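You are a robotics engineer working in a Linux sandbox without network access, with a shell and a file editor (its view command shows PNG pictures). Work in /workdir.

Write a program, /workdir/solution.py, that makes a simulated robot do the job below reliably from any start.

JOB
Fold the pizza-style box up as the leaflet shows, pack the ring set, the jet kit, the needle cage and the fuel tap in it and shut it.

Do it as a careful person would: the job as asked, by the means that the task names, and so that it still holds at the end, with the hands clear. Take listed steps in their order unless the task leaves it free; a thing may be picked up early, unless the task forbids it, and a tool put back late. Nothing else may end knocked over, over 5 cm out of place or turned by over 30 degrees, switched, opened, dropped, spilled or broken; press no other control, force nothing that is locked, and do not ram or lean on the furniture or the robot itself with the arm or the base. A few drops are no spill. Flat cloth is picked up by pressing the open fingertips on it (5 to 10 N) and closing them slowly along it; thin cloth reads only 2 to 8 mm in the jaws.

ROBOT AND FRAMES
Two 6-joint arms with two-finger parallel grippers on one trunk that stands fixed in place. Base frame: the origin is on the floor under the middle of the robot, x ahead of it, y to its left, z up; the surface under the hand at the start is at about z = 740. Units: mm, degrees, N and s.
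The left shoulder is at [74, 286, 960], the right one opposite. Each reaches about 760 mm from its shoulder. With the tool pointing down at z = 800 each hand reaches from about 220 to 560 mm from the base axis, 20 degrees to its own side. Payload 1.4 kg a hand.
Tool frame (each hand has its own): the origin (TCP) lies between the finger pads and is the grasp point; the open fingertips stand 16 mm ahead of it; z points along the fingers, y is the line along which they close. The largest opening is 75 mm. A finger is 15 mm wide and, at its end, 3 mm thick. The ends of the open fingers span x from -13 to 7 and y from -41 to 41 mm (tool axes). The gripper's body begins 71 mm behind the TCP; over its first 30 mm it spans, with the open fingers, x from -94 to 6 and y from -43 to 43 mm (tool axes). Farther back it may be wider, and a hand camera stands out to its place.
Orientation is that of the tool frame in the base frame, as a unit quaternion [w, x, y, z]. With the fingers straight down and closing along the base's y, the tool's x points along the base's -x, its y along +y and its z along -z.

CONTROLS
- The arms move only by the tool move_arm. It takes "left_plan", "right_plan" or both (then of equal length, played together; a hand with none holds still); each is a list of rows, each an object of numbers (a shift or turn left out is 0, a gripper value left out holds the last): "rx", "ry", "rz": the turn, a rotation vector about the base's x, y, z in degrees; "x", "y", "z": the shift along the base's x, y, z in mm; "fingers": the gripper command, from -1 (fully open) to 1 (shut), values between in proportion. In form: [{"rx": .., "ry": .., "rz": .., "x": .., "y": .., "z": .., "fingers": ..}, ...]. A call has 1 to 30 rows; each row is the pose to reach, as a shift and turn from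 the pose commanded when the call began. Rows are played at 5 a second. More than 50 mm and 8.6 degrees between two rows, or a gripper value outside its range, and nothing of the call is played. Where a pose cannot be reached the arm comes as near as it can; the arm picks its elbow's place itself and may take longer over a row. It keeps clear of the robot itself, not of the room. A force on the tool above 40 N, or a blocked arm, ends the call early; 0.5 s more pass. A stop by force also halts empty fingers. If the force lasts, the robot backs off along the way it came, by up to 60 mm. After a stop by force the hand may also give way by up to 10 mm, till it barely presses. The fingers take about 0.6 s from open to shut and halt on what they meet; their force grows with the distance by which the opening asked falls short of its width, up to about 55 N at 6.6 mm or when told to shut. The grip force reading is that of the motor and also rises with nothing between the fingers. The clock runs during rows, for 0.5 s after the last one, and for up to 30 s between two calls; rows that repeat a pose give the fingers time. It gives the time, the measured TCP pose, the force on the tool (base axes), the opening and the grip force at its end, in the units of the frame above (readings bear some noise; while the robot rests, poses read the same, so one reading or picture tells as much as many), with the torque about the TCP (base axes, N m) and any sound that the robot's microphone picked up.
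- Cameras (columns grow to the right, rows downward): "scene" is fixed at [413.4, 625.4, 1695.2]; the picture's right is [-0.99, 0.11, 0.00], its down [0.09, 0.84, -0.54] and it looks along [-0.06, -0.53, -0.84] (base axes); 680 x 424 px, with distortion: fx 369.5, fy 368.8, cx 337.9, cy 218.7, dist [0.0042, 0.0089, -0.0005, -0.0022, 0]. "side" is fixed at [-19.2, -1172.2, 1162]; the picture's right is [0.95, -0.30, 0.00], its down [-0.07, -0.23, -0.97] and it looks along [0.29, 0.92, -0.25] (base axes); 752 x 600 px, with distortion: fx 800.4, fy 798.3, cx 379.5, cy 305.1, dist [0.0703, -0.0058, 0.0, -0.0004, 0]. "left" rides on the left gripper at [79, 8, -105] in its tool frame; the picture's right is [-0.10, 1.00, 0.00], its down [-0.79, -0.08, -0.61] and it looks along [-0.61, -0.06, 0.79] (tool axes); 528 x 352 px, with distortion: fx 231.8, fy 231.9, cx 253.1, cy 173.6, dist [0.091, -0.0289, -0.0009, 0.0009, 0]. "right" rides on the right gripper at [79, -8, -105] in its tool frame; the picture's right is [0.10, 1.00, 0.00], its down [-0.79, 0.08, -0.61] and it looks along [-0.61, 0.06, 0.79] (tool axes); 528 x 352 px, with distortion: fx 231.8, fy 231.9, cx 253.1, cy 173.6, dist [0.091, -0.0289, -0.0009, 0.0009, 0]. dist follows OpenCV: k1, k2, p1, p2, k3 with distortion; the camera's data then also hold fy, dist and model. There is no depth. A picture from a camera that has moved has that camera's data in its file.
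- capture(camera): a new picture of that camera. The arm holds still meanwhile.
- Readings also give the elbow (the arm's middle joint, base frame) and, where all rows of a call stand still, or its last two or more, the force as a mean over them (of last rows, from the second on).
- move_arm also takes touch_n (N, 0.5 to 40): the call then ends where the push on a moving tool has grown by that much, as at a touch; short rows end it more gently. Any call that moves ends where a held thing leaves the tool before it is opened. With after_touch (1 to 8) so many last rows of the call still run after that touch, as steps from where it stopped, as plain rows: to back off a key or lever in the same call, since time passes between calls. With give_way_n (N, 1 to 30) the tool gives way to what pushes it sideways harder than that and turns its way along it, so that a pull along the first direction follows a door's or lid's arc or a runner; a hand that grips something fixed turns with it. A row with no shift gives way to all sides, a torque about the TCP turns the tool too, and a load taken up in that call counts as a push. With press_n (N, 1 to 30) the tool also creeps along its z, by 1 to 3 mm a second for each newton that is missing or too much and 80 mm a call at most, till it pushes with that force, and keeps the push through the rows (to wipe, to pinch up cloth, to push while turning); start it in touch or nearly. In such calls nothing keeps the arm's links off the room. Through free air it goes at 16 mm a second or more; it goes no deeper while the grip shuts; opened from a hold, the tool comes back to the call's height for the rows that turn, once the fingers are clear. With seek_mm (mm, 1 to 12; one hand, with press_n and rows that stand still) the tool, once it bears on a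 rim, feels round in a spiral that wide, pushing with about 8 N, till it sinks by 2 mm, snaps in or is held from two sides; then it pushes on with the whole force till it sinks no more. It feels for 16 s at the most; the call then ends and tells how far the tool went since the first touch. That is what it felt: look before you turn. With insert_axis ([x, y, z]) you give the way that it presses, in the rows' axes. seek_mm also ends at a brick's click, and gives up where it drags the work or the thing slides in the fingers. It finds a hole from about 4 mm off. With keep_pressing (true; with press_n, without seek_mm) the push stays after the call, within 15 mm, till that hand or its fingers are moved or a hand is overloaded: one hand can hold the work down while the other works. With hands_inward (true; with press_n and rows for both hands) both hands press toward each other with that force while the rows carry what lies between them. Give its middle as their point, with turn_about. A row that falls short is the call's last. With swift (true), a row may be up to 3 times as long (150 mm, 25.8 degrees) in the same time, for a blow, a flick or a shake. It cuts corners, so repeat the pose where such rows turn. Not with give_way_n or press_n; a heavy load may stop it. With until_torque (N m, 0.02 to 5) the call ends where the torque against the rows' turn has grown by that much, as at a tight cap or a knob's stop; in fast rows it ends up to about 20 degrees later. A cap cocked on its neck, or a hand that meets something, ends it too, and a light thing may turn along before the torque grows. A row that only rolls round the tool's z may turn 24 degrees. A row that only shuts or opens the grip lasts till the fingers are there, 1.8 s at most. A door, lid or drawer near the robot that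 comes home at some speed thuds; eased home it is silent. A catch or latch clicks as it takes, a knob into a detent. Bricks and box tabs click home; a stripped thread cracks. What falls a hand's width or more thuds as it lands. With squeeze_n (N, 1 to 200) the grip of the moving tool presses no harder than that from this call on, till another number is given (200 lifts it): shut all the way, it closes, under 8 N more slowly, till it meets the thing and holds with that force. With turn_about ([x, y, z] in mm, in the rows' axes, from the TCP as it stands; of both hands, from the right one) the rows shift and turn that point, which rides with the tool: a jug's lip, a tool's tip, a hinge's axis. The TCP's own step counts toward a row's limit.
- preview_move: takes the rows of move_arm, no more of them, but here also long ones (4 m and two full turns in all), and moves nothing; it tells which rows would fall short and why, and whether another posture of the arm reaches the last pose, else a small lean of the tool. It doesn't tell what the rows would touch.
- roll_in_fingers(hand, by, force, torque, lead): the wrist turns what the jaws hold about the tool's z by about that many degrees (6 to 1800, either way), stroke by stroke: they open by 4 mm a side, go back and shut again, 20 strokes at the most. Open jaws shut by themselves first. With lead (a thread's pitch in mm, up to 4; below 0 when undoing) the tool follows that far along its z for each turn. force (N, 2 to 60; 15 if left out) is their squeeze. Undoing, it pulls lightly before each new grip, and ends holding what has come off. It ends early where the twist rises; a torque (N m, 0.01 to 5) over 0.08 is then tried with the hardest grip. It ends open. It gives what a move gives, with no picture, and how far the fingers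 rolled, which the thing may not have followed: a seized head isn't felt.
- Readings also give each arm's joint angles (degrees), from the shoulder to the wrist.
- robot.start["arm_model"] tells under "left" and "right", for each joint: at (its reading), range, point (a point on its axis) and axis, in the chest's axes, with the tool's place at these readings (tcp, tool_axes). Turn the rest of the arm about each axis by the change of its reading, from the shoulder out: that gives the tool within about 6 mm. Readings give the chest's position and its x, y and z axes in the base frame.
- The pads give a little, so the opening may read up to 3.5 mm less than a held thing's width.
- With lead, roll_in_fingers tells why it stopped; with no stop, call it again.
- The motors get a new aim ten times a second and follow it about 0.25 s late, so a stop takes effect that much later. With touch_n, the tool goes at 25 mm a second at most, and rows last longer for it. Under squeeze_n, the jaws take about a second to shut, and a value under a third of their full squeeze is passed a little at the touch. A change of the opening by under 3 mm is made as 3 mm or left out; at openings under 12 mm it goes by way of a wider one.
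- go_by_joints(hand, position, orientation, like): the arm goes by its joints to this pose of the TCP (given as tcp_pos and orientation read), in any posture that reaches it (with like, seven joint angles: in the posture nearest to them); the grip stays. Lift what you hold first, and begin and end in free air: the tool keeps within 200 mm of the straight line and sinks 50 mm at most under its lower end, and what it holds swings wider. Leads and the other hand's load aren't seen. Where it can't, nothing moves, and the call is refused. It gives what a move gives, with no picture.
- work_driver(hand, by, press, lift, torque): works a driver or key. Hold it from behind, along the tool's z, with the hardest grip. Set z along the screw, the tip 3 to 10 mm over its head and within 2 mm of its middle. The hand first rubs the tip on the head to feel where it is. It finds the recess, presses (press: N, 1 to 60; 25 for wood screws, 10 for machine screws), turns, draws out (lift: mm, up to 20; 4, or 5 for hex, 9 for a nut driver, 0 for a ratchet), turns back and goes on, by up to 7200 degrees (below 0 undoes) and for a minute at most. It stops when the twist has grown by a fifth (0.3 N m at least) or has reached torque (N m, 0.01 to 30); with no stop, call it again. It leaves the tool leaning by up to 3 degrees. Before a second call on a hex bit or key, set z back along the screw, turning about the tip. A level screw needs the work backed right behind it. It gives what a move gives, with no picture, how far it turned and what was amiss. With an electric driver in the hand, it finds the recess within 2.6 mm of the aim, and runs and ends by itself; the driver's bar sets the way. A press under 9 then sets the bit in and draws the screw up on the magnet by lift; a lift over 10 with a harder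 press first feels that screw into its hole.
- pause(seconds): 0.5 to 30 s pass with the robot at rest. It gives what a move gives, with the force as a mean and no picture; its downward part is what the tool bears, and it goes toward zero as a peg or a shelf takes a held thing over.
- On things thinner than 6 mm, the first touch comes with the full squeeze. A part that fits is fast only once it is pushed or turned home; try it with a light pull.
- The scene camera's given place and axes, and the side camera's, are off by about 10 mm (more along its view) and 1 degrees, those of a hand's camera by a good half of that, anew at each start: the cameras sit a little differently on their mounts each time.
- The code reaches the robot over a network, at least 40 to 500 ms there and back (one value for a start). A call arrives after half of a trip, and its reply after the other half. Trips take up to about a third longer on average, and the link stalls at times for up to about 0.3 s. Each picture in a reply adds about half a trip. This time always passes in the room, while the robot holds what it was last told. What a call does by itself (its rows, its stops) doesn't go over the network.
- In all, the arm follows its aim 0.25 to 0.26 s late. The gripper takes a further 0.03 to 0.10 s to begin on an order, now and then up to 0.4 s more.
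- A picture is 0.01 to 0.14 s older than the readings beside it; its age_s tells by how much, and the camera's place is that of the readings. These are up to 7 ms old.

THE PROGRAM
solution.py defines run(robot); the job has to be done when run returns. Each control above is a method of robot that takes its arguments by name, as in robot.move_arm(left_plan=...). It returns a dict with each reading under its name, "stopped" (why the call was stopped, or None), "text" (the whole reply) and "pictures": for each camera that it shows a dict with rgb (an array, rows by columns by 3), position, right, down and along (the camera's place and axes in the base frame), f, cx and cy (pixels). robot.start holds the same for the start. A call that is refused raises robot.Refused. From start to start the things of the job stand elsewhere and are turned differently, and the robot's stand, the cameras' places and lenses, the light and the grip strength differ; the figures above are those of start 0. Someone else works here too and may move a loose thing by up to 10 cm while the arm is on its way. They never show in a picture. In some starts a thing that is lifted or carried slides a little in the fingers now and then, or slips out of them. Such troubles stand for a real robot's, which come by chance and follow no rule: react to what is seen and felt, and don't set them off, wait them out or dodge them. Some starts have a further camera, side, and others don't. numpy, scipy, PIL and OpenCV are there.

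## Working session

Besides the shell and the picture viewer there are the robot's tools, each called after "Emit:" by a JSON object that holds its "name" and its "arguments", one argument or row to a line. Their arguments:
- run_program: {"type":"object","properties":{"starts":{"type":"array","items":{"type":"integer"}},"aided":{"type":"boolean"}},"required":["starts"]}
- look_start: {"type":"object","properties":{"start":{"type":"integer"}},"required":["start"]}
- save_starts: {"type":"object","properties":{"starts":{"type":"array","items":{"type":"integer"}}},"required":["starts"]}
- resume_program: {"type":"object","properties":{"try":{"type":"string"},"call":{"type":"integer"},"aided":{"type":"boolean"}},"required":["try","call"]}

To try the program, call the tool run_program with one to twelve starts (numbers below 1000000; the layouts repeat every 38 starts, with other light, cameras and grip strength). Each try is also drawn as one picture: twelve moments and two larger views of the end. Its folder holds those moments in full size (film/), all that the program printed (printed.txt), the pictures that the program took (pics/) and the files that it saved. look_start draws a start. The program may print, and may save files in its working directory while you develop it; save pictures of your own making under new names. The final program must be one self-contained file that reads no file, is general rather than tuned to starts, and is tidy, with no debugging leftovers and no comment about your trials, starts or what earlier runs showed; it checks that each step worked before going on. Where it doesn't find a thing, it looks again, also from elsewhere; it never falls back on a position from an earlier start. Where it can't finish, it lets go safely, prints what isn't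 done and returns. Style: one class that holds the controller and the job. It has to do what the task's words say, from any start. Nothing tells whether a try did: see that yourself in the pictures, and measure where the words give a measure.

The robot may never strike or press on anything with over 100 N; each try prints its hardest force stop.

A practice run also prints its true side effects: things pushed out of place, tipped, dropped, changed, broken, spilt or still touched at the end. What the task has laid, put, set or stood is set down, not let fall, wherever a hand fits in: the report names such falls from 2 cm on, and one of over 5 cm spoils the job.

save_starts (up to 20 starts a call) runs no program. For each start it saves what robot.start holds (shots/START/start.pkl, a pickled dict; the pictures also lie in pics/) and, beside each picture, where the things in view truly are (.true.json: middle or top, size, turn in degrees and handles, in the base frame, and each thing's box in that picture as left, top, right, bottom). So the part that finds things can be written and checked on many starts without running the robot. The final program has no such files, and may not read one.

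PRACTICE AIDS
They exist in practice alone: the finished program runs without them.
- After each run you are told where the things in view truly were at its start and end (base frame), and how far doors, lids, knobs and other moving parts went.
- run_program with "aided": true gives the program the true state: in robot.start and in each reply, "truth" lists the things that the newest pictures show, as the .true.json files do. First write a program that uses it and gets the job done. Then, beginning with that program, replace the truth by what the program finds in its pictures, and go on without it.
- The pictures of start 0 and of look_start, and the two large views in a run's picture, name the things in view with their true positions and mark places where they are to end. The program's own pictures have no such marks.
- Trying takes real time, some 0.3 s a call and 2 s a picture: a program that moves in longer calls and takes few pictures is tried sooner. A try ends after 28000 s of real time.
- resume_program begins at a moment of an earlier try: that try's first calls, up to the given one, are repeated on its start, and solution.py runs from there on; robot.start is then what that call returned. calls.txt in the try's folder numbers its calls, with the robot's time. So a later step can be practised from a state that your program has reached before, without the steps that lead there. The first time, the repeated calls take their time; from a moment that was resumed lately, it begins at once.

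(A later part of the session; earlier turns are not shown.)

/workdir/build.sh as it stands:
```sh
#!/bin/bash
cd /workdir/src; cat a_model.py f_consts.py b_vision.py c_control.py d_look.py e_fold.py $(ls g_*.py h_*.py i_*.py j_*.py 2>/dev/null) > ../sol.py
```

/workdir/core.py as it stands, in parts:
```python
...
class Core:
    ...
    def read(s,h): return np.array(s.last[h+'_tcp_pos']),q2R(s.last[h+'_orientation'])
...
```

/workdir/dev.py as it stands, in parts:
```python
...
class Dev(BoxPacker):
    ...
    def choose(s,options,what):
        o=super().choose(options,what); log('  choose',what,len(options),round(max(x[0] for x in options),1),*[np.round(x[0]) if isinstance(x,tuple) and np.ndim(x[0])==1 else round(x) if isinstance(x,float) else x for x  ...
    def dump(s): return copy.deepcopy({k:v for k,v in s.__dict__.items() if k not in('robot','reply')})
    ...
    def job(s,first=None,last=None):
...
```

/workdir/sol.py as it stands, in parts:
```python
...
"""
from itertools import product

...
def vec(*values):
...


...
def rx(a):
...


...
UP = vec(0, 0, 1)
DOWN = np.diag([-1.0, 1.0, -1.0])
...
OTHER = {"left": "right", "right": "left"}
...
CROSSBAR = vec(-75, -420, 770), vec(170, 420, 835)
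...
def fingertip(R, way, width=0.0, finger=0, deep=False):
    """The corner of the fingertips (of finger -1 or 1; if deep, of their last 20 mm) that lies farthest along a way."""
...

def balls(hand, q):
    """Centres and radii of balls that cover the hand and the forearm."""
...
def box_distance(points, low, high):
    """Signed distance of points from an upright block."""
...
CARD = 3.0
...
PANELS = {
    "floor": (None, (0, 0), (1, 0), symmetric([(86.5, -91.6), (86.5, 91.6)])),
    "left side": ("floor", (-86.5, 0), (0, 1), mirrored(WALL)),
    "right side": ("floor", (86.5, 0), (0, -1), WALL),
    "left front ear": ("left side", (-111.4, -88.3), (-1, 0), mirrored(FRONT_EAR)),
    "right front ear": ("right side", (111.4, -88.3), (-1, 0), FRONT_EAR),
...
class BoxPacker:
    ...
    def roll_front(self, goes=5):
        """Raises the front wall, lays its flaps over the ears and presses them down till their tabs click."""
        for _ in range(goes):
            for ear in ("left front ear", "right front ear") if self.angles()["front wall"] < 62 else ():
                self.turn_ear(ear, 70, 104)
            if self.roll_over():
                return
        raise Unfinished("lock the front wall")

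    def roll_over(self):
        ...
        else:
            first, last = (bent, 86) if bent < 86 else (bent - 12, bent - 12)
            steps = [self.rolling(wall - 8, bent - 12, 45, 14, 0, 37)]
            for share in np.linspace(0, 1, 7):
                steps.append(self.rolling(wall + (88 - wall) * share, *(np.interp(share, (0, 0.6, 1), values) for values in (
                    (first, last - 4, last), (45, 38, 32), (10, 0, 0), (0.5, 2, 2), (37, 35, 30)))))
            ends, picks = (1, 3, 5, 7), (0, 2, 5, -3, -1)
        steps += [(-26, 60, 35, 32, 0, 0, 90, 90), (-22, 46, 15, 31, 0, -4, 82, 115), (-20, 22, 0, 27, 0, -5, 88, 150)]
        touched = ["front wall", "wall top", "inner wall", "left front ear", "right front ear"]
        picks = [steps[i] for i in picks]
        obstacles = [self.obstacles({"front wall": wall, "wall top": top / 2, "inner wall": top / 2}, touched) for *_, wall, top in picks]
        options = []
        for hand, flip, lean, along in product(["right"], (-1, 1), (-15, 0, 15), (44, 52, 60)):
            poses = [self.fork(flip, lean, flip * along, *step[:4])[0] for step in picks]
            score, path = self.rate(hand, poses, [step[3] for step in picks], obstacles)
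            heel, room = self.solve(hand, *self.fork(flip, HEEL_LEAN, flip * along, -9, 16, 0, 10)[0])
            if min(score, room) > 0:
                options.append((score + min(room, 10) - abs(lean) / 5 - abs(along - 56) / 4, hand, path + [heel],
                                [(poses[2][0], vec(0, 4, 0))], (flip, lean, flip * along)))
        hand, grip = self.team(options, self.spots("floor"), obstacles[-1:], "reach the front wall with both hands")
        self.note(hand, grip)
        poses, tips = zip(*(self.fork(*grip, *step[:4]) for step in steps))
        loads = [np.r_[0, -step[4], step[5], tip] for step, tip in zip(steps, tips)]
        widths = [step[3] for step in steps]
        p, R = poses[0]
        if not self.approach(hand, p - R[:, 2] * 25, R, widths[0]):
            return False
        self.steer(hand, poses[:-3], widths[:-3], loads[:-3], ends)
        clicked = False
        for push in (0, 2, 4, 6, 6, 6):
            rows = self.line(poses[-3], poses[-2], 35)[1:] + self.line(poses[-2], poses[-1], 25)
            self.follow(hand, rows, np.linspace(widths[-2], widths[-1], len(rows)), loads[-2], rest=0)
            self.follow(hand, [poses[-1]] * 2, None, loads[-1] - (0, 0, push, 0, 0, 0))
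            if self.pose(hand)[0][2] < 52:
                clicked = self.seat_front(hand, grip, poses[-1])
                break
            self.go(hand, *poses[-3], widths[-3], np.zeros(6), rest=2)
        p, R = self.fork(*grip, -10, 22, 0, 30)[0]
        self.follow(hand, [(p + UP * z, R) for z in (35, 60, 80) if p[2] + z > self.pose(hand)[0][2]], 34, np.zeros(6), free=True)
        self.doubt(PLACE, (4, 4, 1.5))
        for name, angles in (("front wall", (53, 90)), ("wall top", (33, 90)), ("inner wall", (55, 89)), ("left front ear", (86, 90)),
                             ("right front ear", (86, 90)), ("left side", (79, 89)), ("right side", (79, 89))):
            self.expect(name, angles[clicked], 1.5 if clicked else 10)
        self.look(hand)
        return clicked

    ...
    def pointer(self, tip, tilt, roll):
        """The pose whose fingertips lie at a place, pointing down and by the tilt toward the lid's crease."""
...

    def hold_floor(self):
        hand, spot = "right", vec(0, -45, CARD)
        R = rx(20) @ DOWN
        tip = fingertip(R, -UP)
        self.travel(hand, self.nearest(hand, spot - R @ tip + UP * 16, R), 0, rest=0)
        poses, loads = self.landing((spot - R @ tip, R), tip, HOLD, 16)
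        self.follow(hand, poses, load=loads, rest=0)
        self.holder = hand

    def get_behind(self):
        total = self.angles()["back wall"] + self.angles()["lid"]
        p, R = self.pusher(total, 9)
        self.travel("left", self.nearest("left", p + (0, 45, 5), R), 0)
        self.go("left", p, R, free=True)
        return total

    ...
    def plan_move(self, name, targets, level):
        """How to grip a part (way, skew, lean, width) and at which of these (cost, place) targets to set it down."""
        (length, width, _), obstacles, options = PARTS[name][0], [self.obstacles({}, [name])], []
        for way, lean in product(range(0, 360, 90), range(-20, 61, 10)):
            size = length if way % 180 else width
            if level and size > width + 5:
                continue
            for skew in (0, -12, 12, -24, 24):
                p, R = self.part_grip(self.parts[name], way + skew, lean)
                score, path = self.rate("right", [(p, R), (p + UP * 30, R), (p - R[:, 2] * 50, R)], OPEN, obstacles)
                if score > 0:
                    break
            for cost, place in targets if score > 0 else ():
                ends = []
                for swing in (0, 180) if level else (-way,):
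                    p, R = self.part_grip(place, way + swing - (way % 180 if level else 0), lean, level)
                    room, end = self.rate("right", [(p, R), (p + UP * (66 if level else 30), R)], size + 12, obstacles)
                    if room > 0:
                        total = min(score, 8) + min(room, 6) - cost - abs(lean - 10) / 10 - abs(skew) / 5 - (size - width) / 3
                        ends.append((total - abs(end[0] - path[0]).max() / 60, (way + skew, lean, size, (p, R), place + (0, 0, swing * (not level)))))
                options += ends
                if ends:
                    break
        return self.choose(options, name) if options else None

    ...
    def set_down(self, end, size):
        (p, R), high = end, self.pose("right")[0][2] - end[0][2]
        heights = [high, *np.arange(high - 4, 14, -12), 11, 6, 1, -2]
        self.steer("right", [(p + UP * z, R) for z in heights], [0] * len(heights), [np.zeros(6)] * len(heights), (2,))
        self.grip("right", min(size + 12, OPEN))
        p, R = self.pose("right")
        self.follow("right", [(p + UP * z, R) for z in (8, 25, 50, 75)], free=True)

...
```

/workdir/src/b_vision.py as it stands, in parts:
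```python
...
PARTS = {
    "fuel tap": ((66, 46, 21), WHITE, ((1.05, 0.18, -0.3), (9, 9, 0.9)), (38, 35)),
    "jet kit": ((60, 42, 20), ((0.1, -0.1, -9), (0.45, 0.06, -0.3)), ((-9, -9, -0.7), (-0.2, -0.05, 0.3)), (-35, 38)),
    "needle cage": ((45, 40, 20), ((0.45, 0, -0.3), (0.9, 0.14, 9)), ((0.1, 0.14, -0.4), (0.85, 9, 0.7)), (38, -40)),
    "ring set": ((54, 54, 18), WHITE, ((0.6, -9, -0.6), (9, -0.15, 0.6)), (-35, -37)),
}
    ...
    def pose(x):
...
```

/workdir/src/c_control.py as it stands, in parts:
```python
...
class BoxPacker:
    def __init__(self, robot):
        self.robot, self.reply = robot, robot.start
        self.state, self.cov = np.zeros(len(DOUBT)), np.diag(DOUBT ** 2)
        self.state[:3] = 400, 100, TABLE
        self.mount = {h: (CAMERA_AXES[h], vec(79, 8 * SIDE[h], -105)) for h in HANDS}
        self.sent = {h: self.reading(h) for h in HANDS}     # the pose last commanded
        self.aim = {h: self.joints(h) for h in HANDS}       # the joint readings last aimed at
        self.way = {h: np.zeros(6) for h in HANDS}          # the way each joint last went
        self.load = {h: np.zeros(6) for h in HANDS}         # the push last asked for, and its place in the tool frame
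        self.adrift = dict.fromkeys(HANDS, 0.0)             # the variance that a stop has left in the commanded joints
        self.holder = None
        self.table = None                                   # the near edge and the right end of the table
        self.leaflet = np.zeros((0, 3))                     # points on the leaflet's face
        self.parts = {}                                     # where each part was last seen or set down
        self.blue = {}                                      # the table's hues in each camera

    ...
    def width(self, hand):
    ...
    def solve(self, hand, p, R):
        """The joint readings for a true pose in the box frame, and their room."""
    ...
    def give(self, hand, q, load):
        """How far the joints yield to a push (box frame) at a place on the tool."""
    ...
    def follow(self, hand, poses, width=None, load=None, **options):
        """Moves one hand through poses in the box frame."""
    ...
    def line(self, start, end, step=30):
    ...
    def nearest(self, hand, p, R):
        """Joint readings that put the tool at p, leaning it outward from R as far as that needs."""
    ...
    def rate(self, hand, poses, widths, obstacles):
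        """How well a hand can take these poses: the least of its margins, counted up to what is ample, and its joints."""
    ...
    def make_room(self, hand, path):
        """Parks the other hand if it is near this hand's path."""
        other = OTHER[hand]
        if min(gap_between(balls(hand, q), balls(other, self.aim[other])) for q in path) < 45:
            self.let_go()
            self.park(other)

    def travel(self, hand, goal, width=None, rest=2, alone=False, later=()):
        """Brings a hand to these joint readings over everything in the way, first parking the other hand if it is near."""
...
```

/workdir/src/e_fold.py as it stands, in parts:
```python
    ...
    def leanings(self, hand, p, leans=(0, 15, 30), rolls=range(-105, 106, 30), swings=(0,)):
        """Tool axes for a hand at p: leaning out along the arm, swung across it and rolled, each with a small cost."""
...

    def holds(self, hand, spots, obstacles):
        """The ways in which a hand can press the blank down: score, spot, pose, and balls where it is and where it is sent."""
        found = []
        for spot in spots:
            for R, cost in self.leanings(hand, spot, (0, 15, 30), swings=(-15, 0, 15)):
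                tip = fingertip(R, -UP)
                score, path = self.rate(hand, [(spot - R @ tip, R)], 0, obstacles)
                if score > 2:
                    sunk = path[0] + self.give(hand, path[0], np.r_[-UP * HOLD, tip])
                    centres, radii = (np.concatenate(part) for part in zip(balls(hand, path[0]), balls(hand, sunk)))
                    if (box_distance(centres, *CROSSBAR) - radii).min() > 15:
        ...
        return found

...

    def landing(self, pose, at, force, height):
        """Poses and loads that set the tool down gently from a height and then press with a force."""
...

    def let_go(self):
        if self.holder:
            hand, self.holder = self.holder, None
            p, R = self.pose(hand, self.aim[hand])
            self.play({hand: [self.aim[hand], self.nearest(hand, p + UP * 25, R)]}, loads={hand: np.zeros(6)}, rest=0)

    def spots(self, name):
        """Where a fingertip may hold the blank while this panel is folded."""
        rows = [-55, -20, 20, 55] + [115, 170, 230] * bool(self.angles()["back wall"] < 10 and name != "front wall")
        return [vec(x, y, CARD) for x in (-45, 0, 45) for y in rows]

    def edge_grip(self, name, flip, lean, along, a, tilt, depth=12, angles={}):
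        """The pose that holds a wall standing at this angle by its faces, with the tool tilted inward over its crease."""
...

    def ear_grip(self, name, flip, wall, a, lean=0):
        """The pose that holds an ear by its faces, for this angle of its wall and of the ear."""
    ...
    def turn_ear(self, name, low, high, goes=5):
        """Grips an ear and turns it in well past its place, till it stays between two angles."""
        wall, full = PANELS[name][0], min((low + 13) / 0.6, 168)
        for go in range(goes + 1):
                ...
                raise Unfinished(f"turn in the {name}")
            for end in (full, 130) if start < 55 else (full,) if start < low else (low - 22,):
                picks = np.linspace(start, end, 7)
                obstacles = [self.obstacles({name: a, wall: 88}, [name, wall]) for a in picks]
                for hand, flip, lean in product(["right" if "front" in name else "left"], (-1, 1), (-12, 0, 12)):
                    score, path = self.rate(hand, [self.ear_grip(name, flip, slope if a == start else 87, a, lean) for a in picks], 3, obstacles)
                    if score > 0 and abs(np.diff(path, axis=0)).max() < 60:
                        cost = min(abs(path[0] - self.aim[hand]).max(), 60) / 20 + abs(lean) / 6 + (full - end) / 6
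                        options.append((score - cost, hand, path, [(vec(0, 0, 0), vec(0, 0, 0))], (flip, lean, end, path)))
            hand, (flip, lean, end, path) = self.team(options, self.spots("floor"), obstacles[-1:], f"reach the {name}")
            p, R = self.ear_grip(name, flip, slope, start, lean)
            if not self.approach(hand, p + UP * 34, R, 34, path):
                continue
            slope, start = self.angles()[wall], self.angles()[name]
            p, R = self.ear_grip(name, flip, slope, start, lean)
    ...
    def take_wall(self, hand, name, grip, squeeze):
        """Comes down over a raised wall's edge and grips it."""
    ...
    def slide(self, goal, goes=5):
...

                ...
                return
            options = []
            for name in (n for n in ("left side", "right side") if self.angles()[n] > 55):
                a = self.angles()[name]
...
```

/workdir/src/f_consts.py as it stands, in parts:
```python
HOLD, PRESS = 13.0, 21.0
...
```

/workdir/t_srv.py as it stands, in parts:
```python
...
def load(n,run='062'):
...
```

```bash
cd /workdir && cut -c1-170 /tmp/d0/log.txt | sed 's/\. / /g' | awk 'NR<45 || NR>95'
```

```text
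start 12:08:54
3 spread left 7 [-0 20 210.] [28 37 63 80 90 -2.] room 8 gap 152 clr 89 jump 6
3 spread right 4 [20 -330 190.] [12 32 75 73 90 -8.] room 15 gap 195 clr 89 jump 6
MARK survey [382 156 14.] 3
choose jet kit 18 16.5 180 -10 42 [-262 -613 19.]
5 travel right 7 [-211 -476 73.] [-12 24 119 47 91 -7.] room 19 gap 236 clr 62 jump 7
7 move_part right 2 [-215 -474 48.] [-12 27 121 41 91 -7.] room 44 gap 373 clr 15 jump 3
9 move_part right 5 [-220 -473 19.] [-12 31 124 35 91 -7.] room 48 gap 374 clr 14 jump 2
11 carry right 8 [-262 -613 51.] [-43 37 104 49 90 0.] room 39 gap 374 clr -2 jump 6
13 set_down right 2 [-262 -613 47.] [-43 38 104 49 90 -0.] room 39 gap 496 clr 47 jump 1
15 set_down right 5 [-262 -613 17.] [-43 42 105 43 90 -0.] room 41 gap 498 clr 25 jump 2
17 set_down right 4 [-262 -613 92.] [-43 32 101 57 90 0.] room 31 gap 491 clr 25 jump 5
choose ring set 25 17.6 270 10 54 [-192 -568 19.]
20 travel right 9 [-22 -438 73.] [2 38 92 42 96 36.] room 32 gap 253 clr 42 jump 6
21 move_part right 2 [-19 -441 49.] [2 41 93 38 96 36.] room 48 gap 260 clr 14 jump 2
23 move_part right 5 [-16 -445 19.] [2 45 93 34 96 35.] room 51 gap 269 clr 9 jump 1
26 carry right 11 [-192 -568 51.] [-27 23 123 24 90 -0.] room 49 gap 267 clr -1 jump 5
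28 set_down right 2 [-192 -568 47.] [-27 23 123 24 90 -0.] room 52 gap 447 clr 27 jump 1
30 set_down right 5 [-192 -568 17.] [-27 28 125 17 90 0.] room 50 gap 445 clr 22 jump 3
32 set_down right 4 [-192 -568 92.] [-27 17 119 34 90 0.] room 51 gap 446 clr 20 jump 6
choose fuel tap 22 16.3 0 10 46 [-160 -499 19.]
36 travel right 18 [56 -363 73.] [16 54 63 62 80 -84.] room 24 gap 165 clr 48 jump 5
38 move_part right 2 [57 -359 49.] [16 56 65 58 80 -83.] room 28 gap 174 clr 13 jump 2
40 move_part right 5 [57 -353 19.] [17 59 67 53 80 -83.] room 31 gap 170 clr 12 jump 1
44 carry right 15 [-160 -499 51.] [-13 21 126 23 90 -0.] room 30 gap 168 clr -2 jump 8
45 set_down right 2 [-160 -499 47.] [-13 21 126 22 90 -0.] room 49 gap 380 clr 16 jump 1
47 set_down right 5 [-160 -499 17.] [-13 26 128 16 90 -0.] room 47 gap 380 clr 14 jump 3
49 set_down right 4 [-160 -499 92.] [-13 15 122 33 90 -0.] room 47 gap 379 clr 8 jump 6
choose needle cage 23 16.4 180 10 40 [-148 -640 19.]
52 travel right 7 [-123 -255 73.] [34 22 118 30 91 3.] room 53 gap 125 clr 43 jump 8
53 move_part right 2 [-119 -254 49.] [34 26 119 25 91 3.] room 56 gap 135 clr 16 jump 3
55 move_part right 5 [-114 -252 19.] [34 31 119 20 91 3.] room 56 gap 137 clr 15 jump 2
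60 carry right 16 [-148 -640 51.] [-31 37 99 34 90 -0.] room 49 gap 133 clr -2 jump 5
61 set_down right 2 [-148 -640 47.] [-31 37 100 33 90 0.] room 54 gap 460 clr 46 jump 1
63 set_down right 5 [-148 -640 17.] [-31 41 101 28 90 -0.] room 57 gap 460 clr 26 jump 2
65 set_down right 4 [-148 -640 92.] [-31 33 96 41 90 0.] room 47 gap 458 clr 26 jump 5
MARK clear_way [382 156 14.] 65
choose reach the right side 38 17.3 left -1 0 0 40
68 travel left 9 [108 -1 33.] [20 57 68 58 88 -56.] room 10 gap 467 clr 85 jump 8
72 fold_flat left 12 [107 -1 18.] [20 58 69 55 88 -56.] room 31 gap 529 clr 18 jump 1
75 fold_flat left 11 [86 -1 35.] [32 37 120 -8 117 -52.] room 33 gap 486 clr 19 jump 8
79 fold_flat left 14 [101 -1 51.] [21 51 74 54 90 -55.] room 34 gap 487 clr 17 jump 9
GO right side style (14, -3, 4, (0.18, 0.3)) lean 0 from 0 to 28
choose reach the right side 39 20.8 left -1 0 0 40
choose reach the wall top 1 9.6 right 1 -20 0 40
212 let_go left 2 [-45 229 44.] [34 23 125 31 90 -13.] room 48 gap 170 clr 21 jump 6
214 travel right 6 [0 -161 35.] [14 25 126 9 89 4.] room 46 gap 184 clr 23 jump 7
219 fold_flat right 12 [0 -160 19.] [14 28 127 6 89 4.] room 48 gap 236 clr -1 jump 1
222 fold_flat right 12 [0 -137 37.] [36 39 111 27 134 18.] room 44 gap 118 clr -1 jump 5
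225 fold_flat right 13 [0 -157 53.] [15 22 125 14 92 5.] room 44 gap 124 clr 4 jump 9
GO wall top style (52, -2.4, 4, (0.2, 0.3, 0.4)) lean -20 from 12 to 29
choose reach the front wall with both hands 9 40.5 right [-45 169 19.] (1, 0, 52) 92 25
228 travel left 2 [-45 169 35.] [42 32 114 34 90 -13.] room 54 gap 164 clr 37 jump 6
230 team left 10 [-45 169 19.] [42 34 115 31 90 -13.] room 55 gap 163 clr 21 jump 1
right (1, 0, 52)
234 travel right 10 [-51 -231 35.] [-16 51 96 59 48 -37.] room 21 gap 165 clr 21 jump 7
236 roll_over right 1 [-51 -213 18.] [-14 52 100 53 47 -33.] room 35 gap 263 clr 6 jump 6
237 roll_over right 2 [-51 -192 19.] [-11 50 103 48 46 -30.] room 38 gap 242 clr -1 jump 3
239 roll_over right 3 [-51 -165 78.] [-7 38 107 52 45 -24.] room 35 gap 216 clr -2 jump 5
240 roll_over right 2 [-51 -137 85.] [-1 34 111 46 46 -16.] room 38 gap 186 clr 25 jump 6
242 roll_over right 2 [-51 -102 84.] [7 29 115 38 51 -4.] room 46 gap 146 clr 11 jump 7
243 roll_over right 2 [-51 -86 63.] [12 29 117 32 58 3.] room 52 gap 121 clr -1 jump 4
245 roll_over right 5 [-51 -85 40.] [27 32 112 36 90 17.] room 52 gap 92 clr -1 jump 10
246 roll_over right 2 [-51 -85 40.] [27 32 112 36 90 17.] room 52 gap 92 clr -2 jump 0
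248 seat_front right 5 [-50 -87 44.] [25 53 83 68 86 14.] room 20 gap 91 clr -7 jump 7
250 seat_front right 3 [-50 -87 34.] [25 54 83 67 86 14.] room 21 gap 94 clr -6 jump 1
253 seat_front right 9 [-50 -87 34.] [25 54 83 67 86 14.] room 21 gap 94 clr -9 jump 0
255 seat_front right 4 [-50 -87 34.] [25 54 83 67 86 14.] room 21 gap 94 clr -1 jump 0
256 roll_over right 3 [-51 -97 120.] [25 22 106 52 90 15.] room 36 gap 104 clr 11 jump 28
MARK fold_front [365 -55 10.] 257
choose move the box 67 40.8 left left side 1
258 let_go left 2 [-45 169 44.] [42 30 114 36 90 -13.] room 52 gap 107 clr 21 jump 5
261 travel right 7 [-124 -328 190.] [-23 -6 120 51 84 -22.] room 36 gap 148 clr 63 jump 7
263 travel left 7 [-87 24 90.] [61 45 76 58 91 -19.] room 30 gap 194 clr 20 jump 7
266 take_wall left 4 [-87 24 55.] [61 48 79 52 91 -19.] room 31 gap 196 clr 15 jump 2
269 slide left 11 [-38 183 55.] [45 24 120 35 91 -51.] room 35 gap 203 clr -2 jump 6
271 slide left 3 [-87 24 110.] [45 17 115 47 91 -51.] room 41 gap 352 clr 13 jump 4
choose reach the right back ear 2 24.1 left [-47 -53 20.] (-1, 12, 165.0, [array([23.2, 50.9, 78.4, 54.3, 101.5, -72.5]), array([21.9, 56.5, 67.6, 64.2, 98.7, -45.9]), 
275 travel left 13 [-112 305 190.] [-23 -6 120 51 84 -22.] room 37 gap 373 clr 47 jump 5
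279 travel right 15 [-47 -53 36.] [56 41 98 27 91 -40.] room 38 gap 217 clr 23 jump 6
282 team right 10 [-47 -53 20.] [56 43 98 24 91 -40.] room 62 gap 234 clr 7 jump 1
286 travel left 15 [87 126 84.] [23 48 76 60 101 -72.] room 28 gap 79 clr 26 jump 4
289 turn_ear left 4 [87 126 50.] [23 51 78 54 101 -72.] room 29 gap 75 clr 15 jump 2
294 turn_ear left 22 [78 52 51.] [13 49 82 51 78 82.] room 16 gap 37 clr -4 jump 8
297 turn_ear left 9 [49 86 51.] [17 61 60 71 87 14.] room 17 gap 36 clr -3 jump 8
299 turn_ear left 6 [49 86 106.] [17 57 54 80 87 14.] room 8 gap 53 clr 4 jump 4
END FAIL reach the left back ear
```

```bash
cd /workdir && cat > ed.py <<'E'
def sub(f,a,b,n=1):
    f='/workdir/src/'+F[f]; t=open(f).read(); assert a in t,(f,a); open(f,'w').write(t.replace(a,b) if n==0 else t.replace(a,b,n))
def cut(f,a,b,new=''):
    f='/workdir/src/'+F[f]; t=open(f).read(); i=t.index(a); j=t.index(b,i) if b else len(t); open(f,'w').write(t[:i]+new+t[j:])
def add(f,t): open('/workdir/src/'+F[f],'a').write(t)
import os
F={n[0]:n for n in os.listdir('/workdir/src') if n.endswith('.py')}
E
python3 - <<'E'
from ed import *
cut('e','    def holds(','    def landing','''    def holds(self, hand, obstacles):
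        """The ways in which a hand can hold the box still: score, balls where it is and where it is sent, and what to do."""
        found = []

        def add(score, q, load, action):
            centres, radii = (np.concatenate(part) for part in zip(balls(hand, q), balls(hand, q + self.give(hand, q, load))))
            if score > 0 and (box_distance(centres, *CROSSBAR) - radii).min() > 15:
                found.append((score, centres, radii, action))

        if self.locked:
            for grip in product((-1, 1), (-30, -15, 0, 15, 30), (-55, -25, 0, 25, 55)):
                score, path = self.rate(hand, [self.edge_grip("front wall", *grip, 93, 0)], 30, [self.obstacles({}, FRONT)])
                add(score / 2 - abs(grip[1]) / 15, path[0], np.zeros(6), partial(self.hold_wall, hand, grip))
        for spot in () if self.locked else product((-45, 0, 45), (-55, -20, 20, 55, 115, 170, 230), [CARD]):
            for R, cost in self.leanings(hand, spot, swings=(-15, 0, 15)):
                tip = fingertip(R, -UP)
                score, path = self.rate(hand, [(spot - R @ tip, R)], 0, obstacles)
                add(score / 2 - cost - abs(spot[1]) / 100, path[0], np.r_[-UP * HOLD, tip], partial(self.hold_down, hand, vec(*spot), R))
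        if self.holder == hand and (self.locked or self.rate(hand, [self.pose(hand, self.aim[hand])], 0, obstacles)[0] > 2):
            add(8, self.aim[hand], self.load[hand], lambda: True)
        return found

    def team(self, hand, strokes, obstacles, what):
        """Picks a hand's stroke from (score, joint path, plan) and sets the other hand to hold the box for it."""
        holds, pairs = self.holds(OTHER[hand], obstacles), []
        for score, path, plan in strokes if holds else ():
            scores, centres, radii = (np.array(part) for part in list(zip(*holds))[:3])
            own, size = (np.concatenate(part) for part in zip(*(balls(hand, q) for q in path)))
            gap = (cdist(centres.reshape(-1, 3), own) - size - radii.reshape(-1, 1)).reshape(len(holds), -1).min(1)
            total = score + scores + np.minimum(gap, 60) / 3 - 100 * (gap < 25)
            if total.max() > -50:
                pairs.append((total.max(), (holds[total.argmax()][3], plan, gap[total.argmax()])))
        hold, plan, _ = self.choose(pairs, what)
        return plan if hold() else None

    def hold_down(self, hand, spot, R):
        """Presses the card on the table with shut fingers."""
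        self.let_go()
        tip = fingertip(R, -UP)
        self.travel(hand, self.nearest(hand, spot - R @ tip + UP * 16, R), 0, rest=0)
        poses, loads = self.landing((spot - R @ tip, R), tip, HOLD, 16)
        self.follow(hand, poses, load=loads, rest=0)
        self.holder = hand
        return True

    def hold_wall(self, hand, grip):
        self.let_go()
        held = self.take_wall(hand, "front wall", grip, 20)
        self.holder = hand
        if not held:
            self.let_go()
        return held

''')
cut('e','    def let_go(self)','    def edge_grip','''    def let_go(self):
        """Lifts the hand that holds the box still."""
        if self.holder:
            hand, self.holder = self.holder, None
            p, R = self.pose(hand, self.aim[hand])
            if 2 < self.width(hand) < 20:
                self.grip(hand, 32)
            self.follow(hand, [(p + UP * z, R) for z in (0, 25, 40)], load=np.zeros(6), rest=0)

''')
cut('e','''            for end in (full, 130)''','''            p, R = self.ear_grip(name, flip, slope, start, lean)
            if not self.approach''','''            for end in (full, 130) if start < 55 else (full,) if start < low else (low - 22,):
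                picks = np.linspace(start, end, 7)
                obstacles = [self.obstacles({name: a, wall: 88}, [name, wall]) for a in picks]
                for flip, lean in product((-1, 1), (-24, -12, 0, 12, 24)):
                    score, path = self.rate(hand, [self.ear_grip(name, flip, slope if a == start else 87, a, lean) for a in picks], 3, obstacles)
                    if score > 0 and abs(np.diff(path, axis=0)).max() < 60:
                        cost = min(abs(path[0] - self.aim[hand]).max(), 60) / 20 + abs(lean) / 6 + (full - end) / 6
                        options.append((score - cost, path, (flip, lean, end, path)))
            plan = self.team(hand, options, obstacles[-1:], f"reach the {name}")
            if plan is None:
                continue
            flip, lean, end, path = plan
''')
sub('e','wall, full = PANELS[name][0], min((low + 13) / 0.6, 168)','hand, wall, full = "right" if "front" in name else "left", PANELS[name][0], min((low + 13) / 0.6, 168)')
sub('a','from itertools import product','from functools import partial\nfrom itertools import product')
add('f','FRONT = ("front wall", "wall top", "inner wall", "left front ear", "right front ear")\n')
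sub('c','        self.holder = None\n        self.table','        self.holder = None                                  # the hand that holds the box still\n        self.locked = False                                 # whether the front wall\'s tabs are home\n        self.table')
sub('g','''        touched = ["front wall", "wall top", "inner wall", "left front ear", "right front ear"]
''','')
sub('g','top / 2}, touched)','top / 2}, FRONT)')
sub('g','''        options = []
        for hand, flip, lean, along in product(["right"], (-1, 1), (-15, 0, 15), (44, 52, 60)):''','''        hand, options = "right", []
        for flip, lean, along in product((-1, 1), (-15, 0, 15), (44, 52, 60)):''')
cut('g','                options.append((score + min(room','        poses, tips = zip','''                options.append((score + min(room, 10) - abs(lean) / 5 - abs(along - 56) / 4, path + [heel], (flip, lean, flip * along)))
        grip = self.team(hand, options, obstacles[-1:], "reach the front wall with both hands")
''')
sub('g','''            if self.roll_over():
                return''','''            self.locked = self.roll_over()
            if self.locked:
                return''')
sub('g','''        self.follow(hand, [(p + UP * z, R) for z in (35, 60, 80) if p[2] + z > self.pose(hand)[0][2]], 34, np.zeros(6), free=True)''',
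'''        self.follow(hand, self.line(self.pose(hand), (p + UP * 70, R)), 34, np.zeros(6), free=True)''')
cut('h','    def hold_floor','    def get_behind')
sub('h','''        self.let_go()
        self.make_room("right", [self.solve("right", *self.pointer(vec(0, -45, 50), 20, 0))[0]])
        self.hold_floor()
''','''        self.hold_down("right", vec(0, -45, CARD), rx(20) @ DOWN)
''')
E
./build.sh; python3 - <<'E'
t=open('/workdir/dev.py').read()
t=t.replace("if isinstance(x,(str,float,int)) or isinstance(x,tuple) and np.ndim(x[0])<=1]); return o","if isinstance(x,(str,float,int,tuple))]); return o").replace("np.round(x[0]) if isinstance(x,tuple) and np.ndim(x[0])==1 else round(x)","np.round(x[0]) if isinstance(x,tuple) and np.ndim(x[0])==1 else x[:3] if isinstance(x,tuple) else round(x)")
t=t.replace("for x in o if isinstance","for x in [*o,*getattr(o[0],'args',[])[1:2]] if isinstance")
open('/workdir/dev.py','w').write(t)
E
OMP_NUM_THREADS=1 python3 sim.py 7 0 1 15;  cut -c1-150 /tmp/d0/log.txt | sed 's/\. / /g' | awk '/MARK fold_front/{f=1} f' | grep -v "fold_flat\|GO\|move_part\|set_down"
```

```text
7 22s MARK lift_lid [380. 10. -8.] 468 ['END FAIL reach the fuel tap'] !!=[]
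0 22s MARK lift_lid [380. 10. -8.] 496 ['END FAIL reach the fuel tap'] !!=[]
1 22s MARK lift_lid [380. 10. -8.] 477 ['END FAIL reach the fuel tap'] !!=['fold_flat left room 26 gap 162 clr -1 jump 36']
15 21s MARK lift_lid [420. 3.8 -8. ] 502 ['END FAIL reach the fuel tap'] !!=['fold_flat left room 25 gap 164 clr -1 jump 35']
MARK fold_front [365 -55 10.] 258
choose move the box 67 40.9 left left side 1
259 let_go left 3 [1 115 59.] [39 41 90 48 90 13.] room 40 gap 91 clr 21 jump 4
261 travel right 7 [-124 -328 190.] [-23 -6 120 51 84 -22.] room 37 gap 127 clr 55 jump 7
264 travel left 9 [-87 24 90.] [61 45 76 58 91 -19.] room 30 gap 194 clr 19 jump 5
267 take_wall left 4 [-87 24 55.] [61 48 79 52 91 -19.] room 31 gap 196 clr 15 jump 2
270 slide left 11 [-38 183 55.] [45 24 120 35 91 -51.] room 35 gap 203 clr -2 jump 6
272 slide left 3 [-87 24 110.] [45 17 115 47 91 -51.] room 41 gap 352 clr 13 jump 4
choose reach the right back ear 6 25.9 (-1, 12, 165.0) 38 (-1, -15, 55)
276 travel left 13 [-112 305 190.] [-23 -6 120 51 84 -22.] room 37 gap 373 clr 47 jump 5
280 travel right 10 [-53 -92 91.] [49 31 98 42 102 54.] room 38 gap 296 clr 61 jump 8
282 take_wall right 4 [-53 -92 56.] [49 35 101 35 102 54.] room 48 gap 298 clr 9 jump 2
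287 travel left 15 [87 126 84.] [23 48 76 60 101 -72.] room 28 gap 78 clr 26 jump 4
289 turn_ear left 4 [87 126 50.] [23 51 78 54 101 -72.] room 29 gap 78 clr 15 jump 2
295 turn_ear left 22 [78 52 51.] [13 49 82 51 78 82.] room 16 gap 35 clr -4 jump 8
298 turn_ear left 9 [49 86 51.] [17 61 60 71 87 14.] room 17 gap 35 clr -3 jump 8
300 turn_ear left 6 [49 86 106.] [17 57 54 80 87 14.] room 8 gap 96 clr 4 jump 4
choose reach the left back ear 6 23.7 (-1, -24, 165.0) 49 (-1, 0, -55)
302 let_go right 3 [-53 -92 96.] [49 31 98 43 102 54.] room 45 gap 96 clr 7 jump 5
305 travel right 7 [56 -92 90.] [35 59 50 71 90 41.] room 17 gap 55 clr 23 jump 7
308 take_wall right 4 [56 -92 55.] [35 61 54 64 90 41.] room 19 gap 61 clr 9 jump 2
312 travel left 14 [-87 126 84.] [24 12 129 47 113 109.] room 9 gap 35 clr 17 jump 7
314 turn_ear left 4 [-87 126 50.] [24 17 132 39 113 109.] room 9 gap 53 clr 15 jump 2
320 turn_ear left 22 [-78 52 51.] [28 14 137 14 71 -51.] room 17 gap 51 clr -4 jump 9
323 turn_ear left 9 [-49 86 51.] [25 14 138 5 96 14.] room 37 gap 51 clr 1 jump 8
325 turn_ear left 6 [-49 86 106.] [25 4 133 20 96 14.] room 37 gap 91 clr 12 jump 5
MARK turn_back_ears [380 85 -6.] 326
choose reach the lid flap 14 17.3 left -1 0 0 40
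327 let_go right 3 [56 -92 95.] [35 59 49 72 90 41.] room 16 gap 91 clr 7 jump 4
330 travel left 8 [1 329 34.] [-16 44 92 45 87 -22.] room 34 gap 120 clr 30 jump 7
choose reach the lid flap 15 20.8 left -1 0 0 40
choose reach the lid flap 16 20.4 left -1 0 0 40
choose reach the left lid wing 27 17.3 left 1 0 0 40
369 travel left 16 [-99 237 34.] [3 13 144 20 90 -93.] room 25 gap 202 clr 26 jump 7
choose reach the left lid wing 27 20.5 left 1 0 0 40
choose reach the left lid wing 27 18.2 left 1 10 0 40
395 travel left 5 [-68 239 36.] [9 22 134 25 100 -87.] room 25 gap 186 clr 22 jump 6
choose reach the right lid wing 27 17.3 left -1 0 0 40
409 travel left 10 [99 237 34.] [4 51 79 53 90 -92.] room 26 gap 155 clr 20 jump 8
choose reach the right lid wing 27 20.8 left -1 0 0 40
choose reach the right lid wing 27 20.4 left -1 0 0 40
MARK fold_wings [380 85 -6.] 444
choose move the box 83 40.7 left left side 1
446 travel right 10 [-29 -491 190.] [-23 -6 120 51 84 -22.] room 18 gap 206 clr 48 jump 7
449 travel left 8 [-87 24 90.] [45 20 117 42 91 -51.] room 26 gap 354 clr 23 jump 6
452 take_wall left 4 [-87 24 55.] [45 24 120 35 91 -51.] room 48 gap 356 clr 15 jump 2
454 slide left 6 [-79 -47 55.] [53 34 105 41 91 -45.] room 47 gap 291 clr -3 jump 4
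456 slide left 3 [-87 24 110.] [53 28 100 51 91 -45.] room 37 gap 280 clr 13 jump 4
choose reach the lid's flap 1 9.0 left (1, -30, 0)
460 travel left 14 [-133 375 190.] [-23 -6 120 51 84 -22.] room 37 gap 305 clr 49 jump 5
464 travel right 12 [1 -48 35.] [30 40 102 25 74 39.] room 39 gap 359 clr 25 jump 6
466 hold_down right 10 [1 -48 19.] [30 42 103 22 74 39.] room 64 gap 376 clr -2 jump 1
469 travel left 7 [-3 317 81.] [-8 16 127 8 78 -12.] room 44 gap 273 clr 33 jump 7
472 take_wall left 4 [-3 317 46.] [-8 22 130 0 78 -12.] room 44 gap 269 clr 15 jump 4
475 raise_lid left 12 [-3 137 237.] [44 25 87 66 144 22.] room 22 gap 94 clr 4 jump 9
478 raise_lid left 7 [-3 277 155.] [5 4 122 23 95 -6.] room 31 gap 125 clr 89 jump 9
480 raise_lid left 5 [-30 271 202.] [6 -5 120 34 95 -5.] room 53 gap 245 clr 73 jump 4
484 travel left 11 [0 326 85.] [-21 62 64 85 42 -48.] room 3 gap 270 clr 20 jump 7
486 get_behind left 2 [0 281 80.] [-16 63 67 84 39 -41.] room 3 gap 275 clr 1 jump 3
489 stand_lid left 14 [-0 78 123.] [16 35 95 43 51 11.] room 3 gap 83 clr -20 jump 7
492 stand_lid left 10 [0 254 104.] [-14 61 69 86 34 -42.] room 2 gap 93 clr -19 jump 7
495 let_go right 3 [1 -48 59.] [30 37 101 29 74 39.] room 59 gap 248 clr -2 jump 4
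496 stand_lid right 2 [1 -58 109.] [29 31 99 38 74 38.] room 50 gap 250 clr 40 jump 5
MARK lift_lid [380 10 -8.] 496
choose fuel tap 21 8.4 0 10 46 [34 -256 19.]
499 travel right 9 [11 -377 73.] [-13 15 127 28 90 -0.] room 48 gap 302 clr 35 jump 5
505 carry right 8 [34 -256 51.] [9 25 119 26 90 -0.] room 48 gap 439 clr -2 jump 4
END FAIL reach the fuel tap
```

```bash
cd /workdir && python3 - <<'E'
from ed import *
sub('b','(38, 35))','(33, 30))'); sub('b','(-35, 38))','(-35, 32))'); sub('b','(38, -40))','(37, -38))'); sub('b','(-35, -37))','(-30, -36))')
sub('i','size + 12','size + 10',0)
sub('i','self.follow("right", [(p + UP * z, R) for z in (8, 25, 50, 75)], free=True)','self.follow("right", [(p + UP * z, R) for z in (8, 25, 50, 75)], free=True)')
E
./build.sh; OMP_NUM_THREADS=1 python3 sim.py $(seq 0 37) | cut -c1-250
```

```text
0 23s MARK retire [380. 10. -8.] 613 ['END ok'] !!=[]
1 23s MARK retire [380. 10. -8.] 592 ['END ok'] !!=['fold_flat left room 26 gap 162 clr -1 jump 36']
2 24s MARK retire [380. 10. -8.] 607 ['END ok'] !!=[]
3 22s MARK retire [380. 10. -8.] 599 ['END ok'] !!=['fold_flat left room 26 gap 162 clr -1 jump 36']
4 23s MARK retire [380. 10. -8.] 583 ['END ok'] !!=[]
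5 23s MARK retire [380. 10. -8.] 606 ['END ok'] !!=[]
6 23s MARK retire [380. 10. -8.] 625 ['END ok'] !!=['fold_flat left room 26 gap 162 clr -1 jump 36']
7 23s MARK retire [380. 10. -8.] 584 ['END ok'] !!=[]
8 22s MARK retire [380. 10. -8.] 607 ['END ok'] !!=[]
9 21s MARK lift_lid [380. 10. -8.] 489 ['END FAIL reach the ring set'] !!=['fold_flat left room 26 gap 162 clr -1 jump 36']
10 22s MARK retire [380. 10. -8.] 615 ['END ok'] !!=[]
11 21s MARK retire [380. 10. -8.] 600 ['END ok'] !!=['fold_flat left room 26 gap 162 clr -1 jump 36']
12 22s MARK retire [380. 10. -8.] 614 ['END ok'] !!=['fold_flat left room 26 gap 162 clr -1 jump 36']
13 22s MARK retire [380. 10. -8.] 592 ['END ok'] !!=[]
14 21s MARK retire [380. 10. -8.] 599 ['END ok'] !!=['fold_flat left room 26 gap 162 clr -1 jump 36']
15 22s MARK retire [420. 3.8 -8. ] 617 ['END ok'] !!=['fold_flat left room 25 gap 164 clr -1 jump 35']
16 22s MARK retire [380. 10. -8.] 608 ['END ok'] !!=[]
17 21s MARK retire [380. 10. -8.] 611 ['END ok'] !!=['fold_flat left room 26 gap 162 clr -1 jump 36']
18 22s MARK retire [380. 10. -8.] 591 ['END ok'] !!=[]
19 21s MARK retire [380. 10. -8.] 596 ['END ok'] !!=[]
20 22s MARK retire [380. 10. -8.] 594 ['END ok'] !!=[]
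21 22s MARK retire [380. 10. -8.] 595 ['END ok'] !!=[]
22 22s MARK retire [380. 10. -8.] 605 ['END ok'] !!=[]
23 21s MARK retire [380. 10. -8.] 602 ['END ok'] !!=[]
24 23s MARK retire [380. 10. -8.] 608 ['END ok'] !!=[]
25 21s MARK retire [380. 10. -8.] 601 ['END ok'] !!=['fold_flat left room 26 gap 162 clr -1 jump 36']
26 23s MARK retire [380. 10. -8.] 615 ['END ok'] !!=['fold_flat left room 26 gap 162 clr -1 jump 36']
27 21s MARK retire [380. 10. -8.] 598 ['END ok'] !!=['fold_flat left room 26 gap 162 clr -1 jump 36']
28 22s MARK retire [380. 10. -8.] 586 ['END ok'] !!=['fold_flat left room 26 gap 162 clr -1 jump 36']
29 23s MARK retire [380. 10. -8.] 613 ['END ok'] !!=[]
30 23s MARK retire [380. 10. -8.] 629 ['END ok'] !!=[]
31 22s MARK retire [380. 10. -8.] 618 ['END ok'] !!=['fold_flat left room 26 gap 162 clr -1 jump 36']
32 22s MARK retire [380. 10. -8.] 620 ['END ok'] !!=['fold_flat left room 26 gap 162 clr -1 jump 36']
33 21s MARK retire [380. 10. -8.] 608 ['END ok'] !!=['fold_flat left room 26 gap 162 clr -1 jump 36']
34 21s MARK retire [380. 10. -8.] 603 ['END ok'] !!=['fold_flat left room 26 gap 162 clr -1 jump 36']
35 22s MARK retire [380. 10. -8.] 608 ['END ok'] !!=['fold_flat left room 26 gap 162 clr -1 jump 36']
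36 22s MARK retire [380. 10. -8.] 597 ['END ok'] !!=['fold_flat left room 26 gap 162 clr -1 jump 36']
37 21s MARK retire [380. 10. -8.] 575 ['END ok'] !!=[]
```

```bash
cd /workdir && cat > solution.py <<'E'
import sys; sys.path.insert(0,'/workdir')
from dev import *
def run(robot):
    Dev(robot).job()
E
```

```text
(no output)
```

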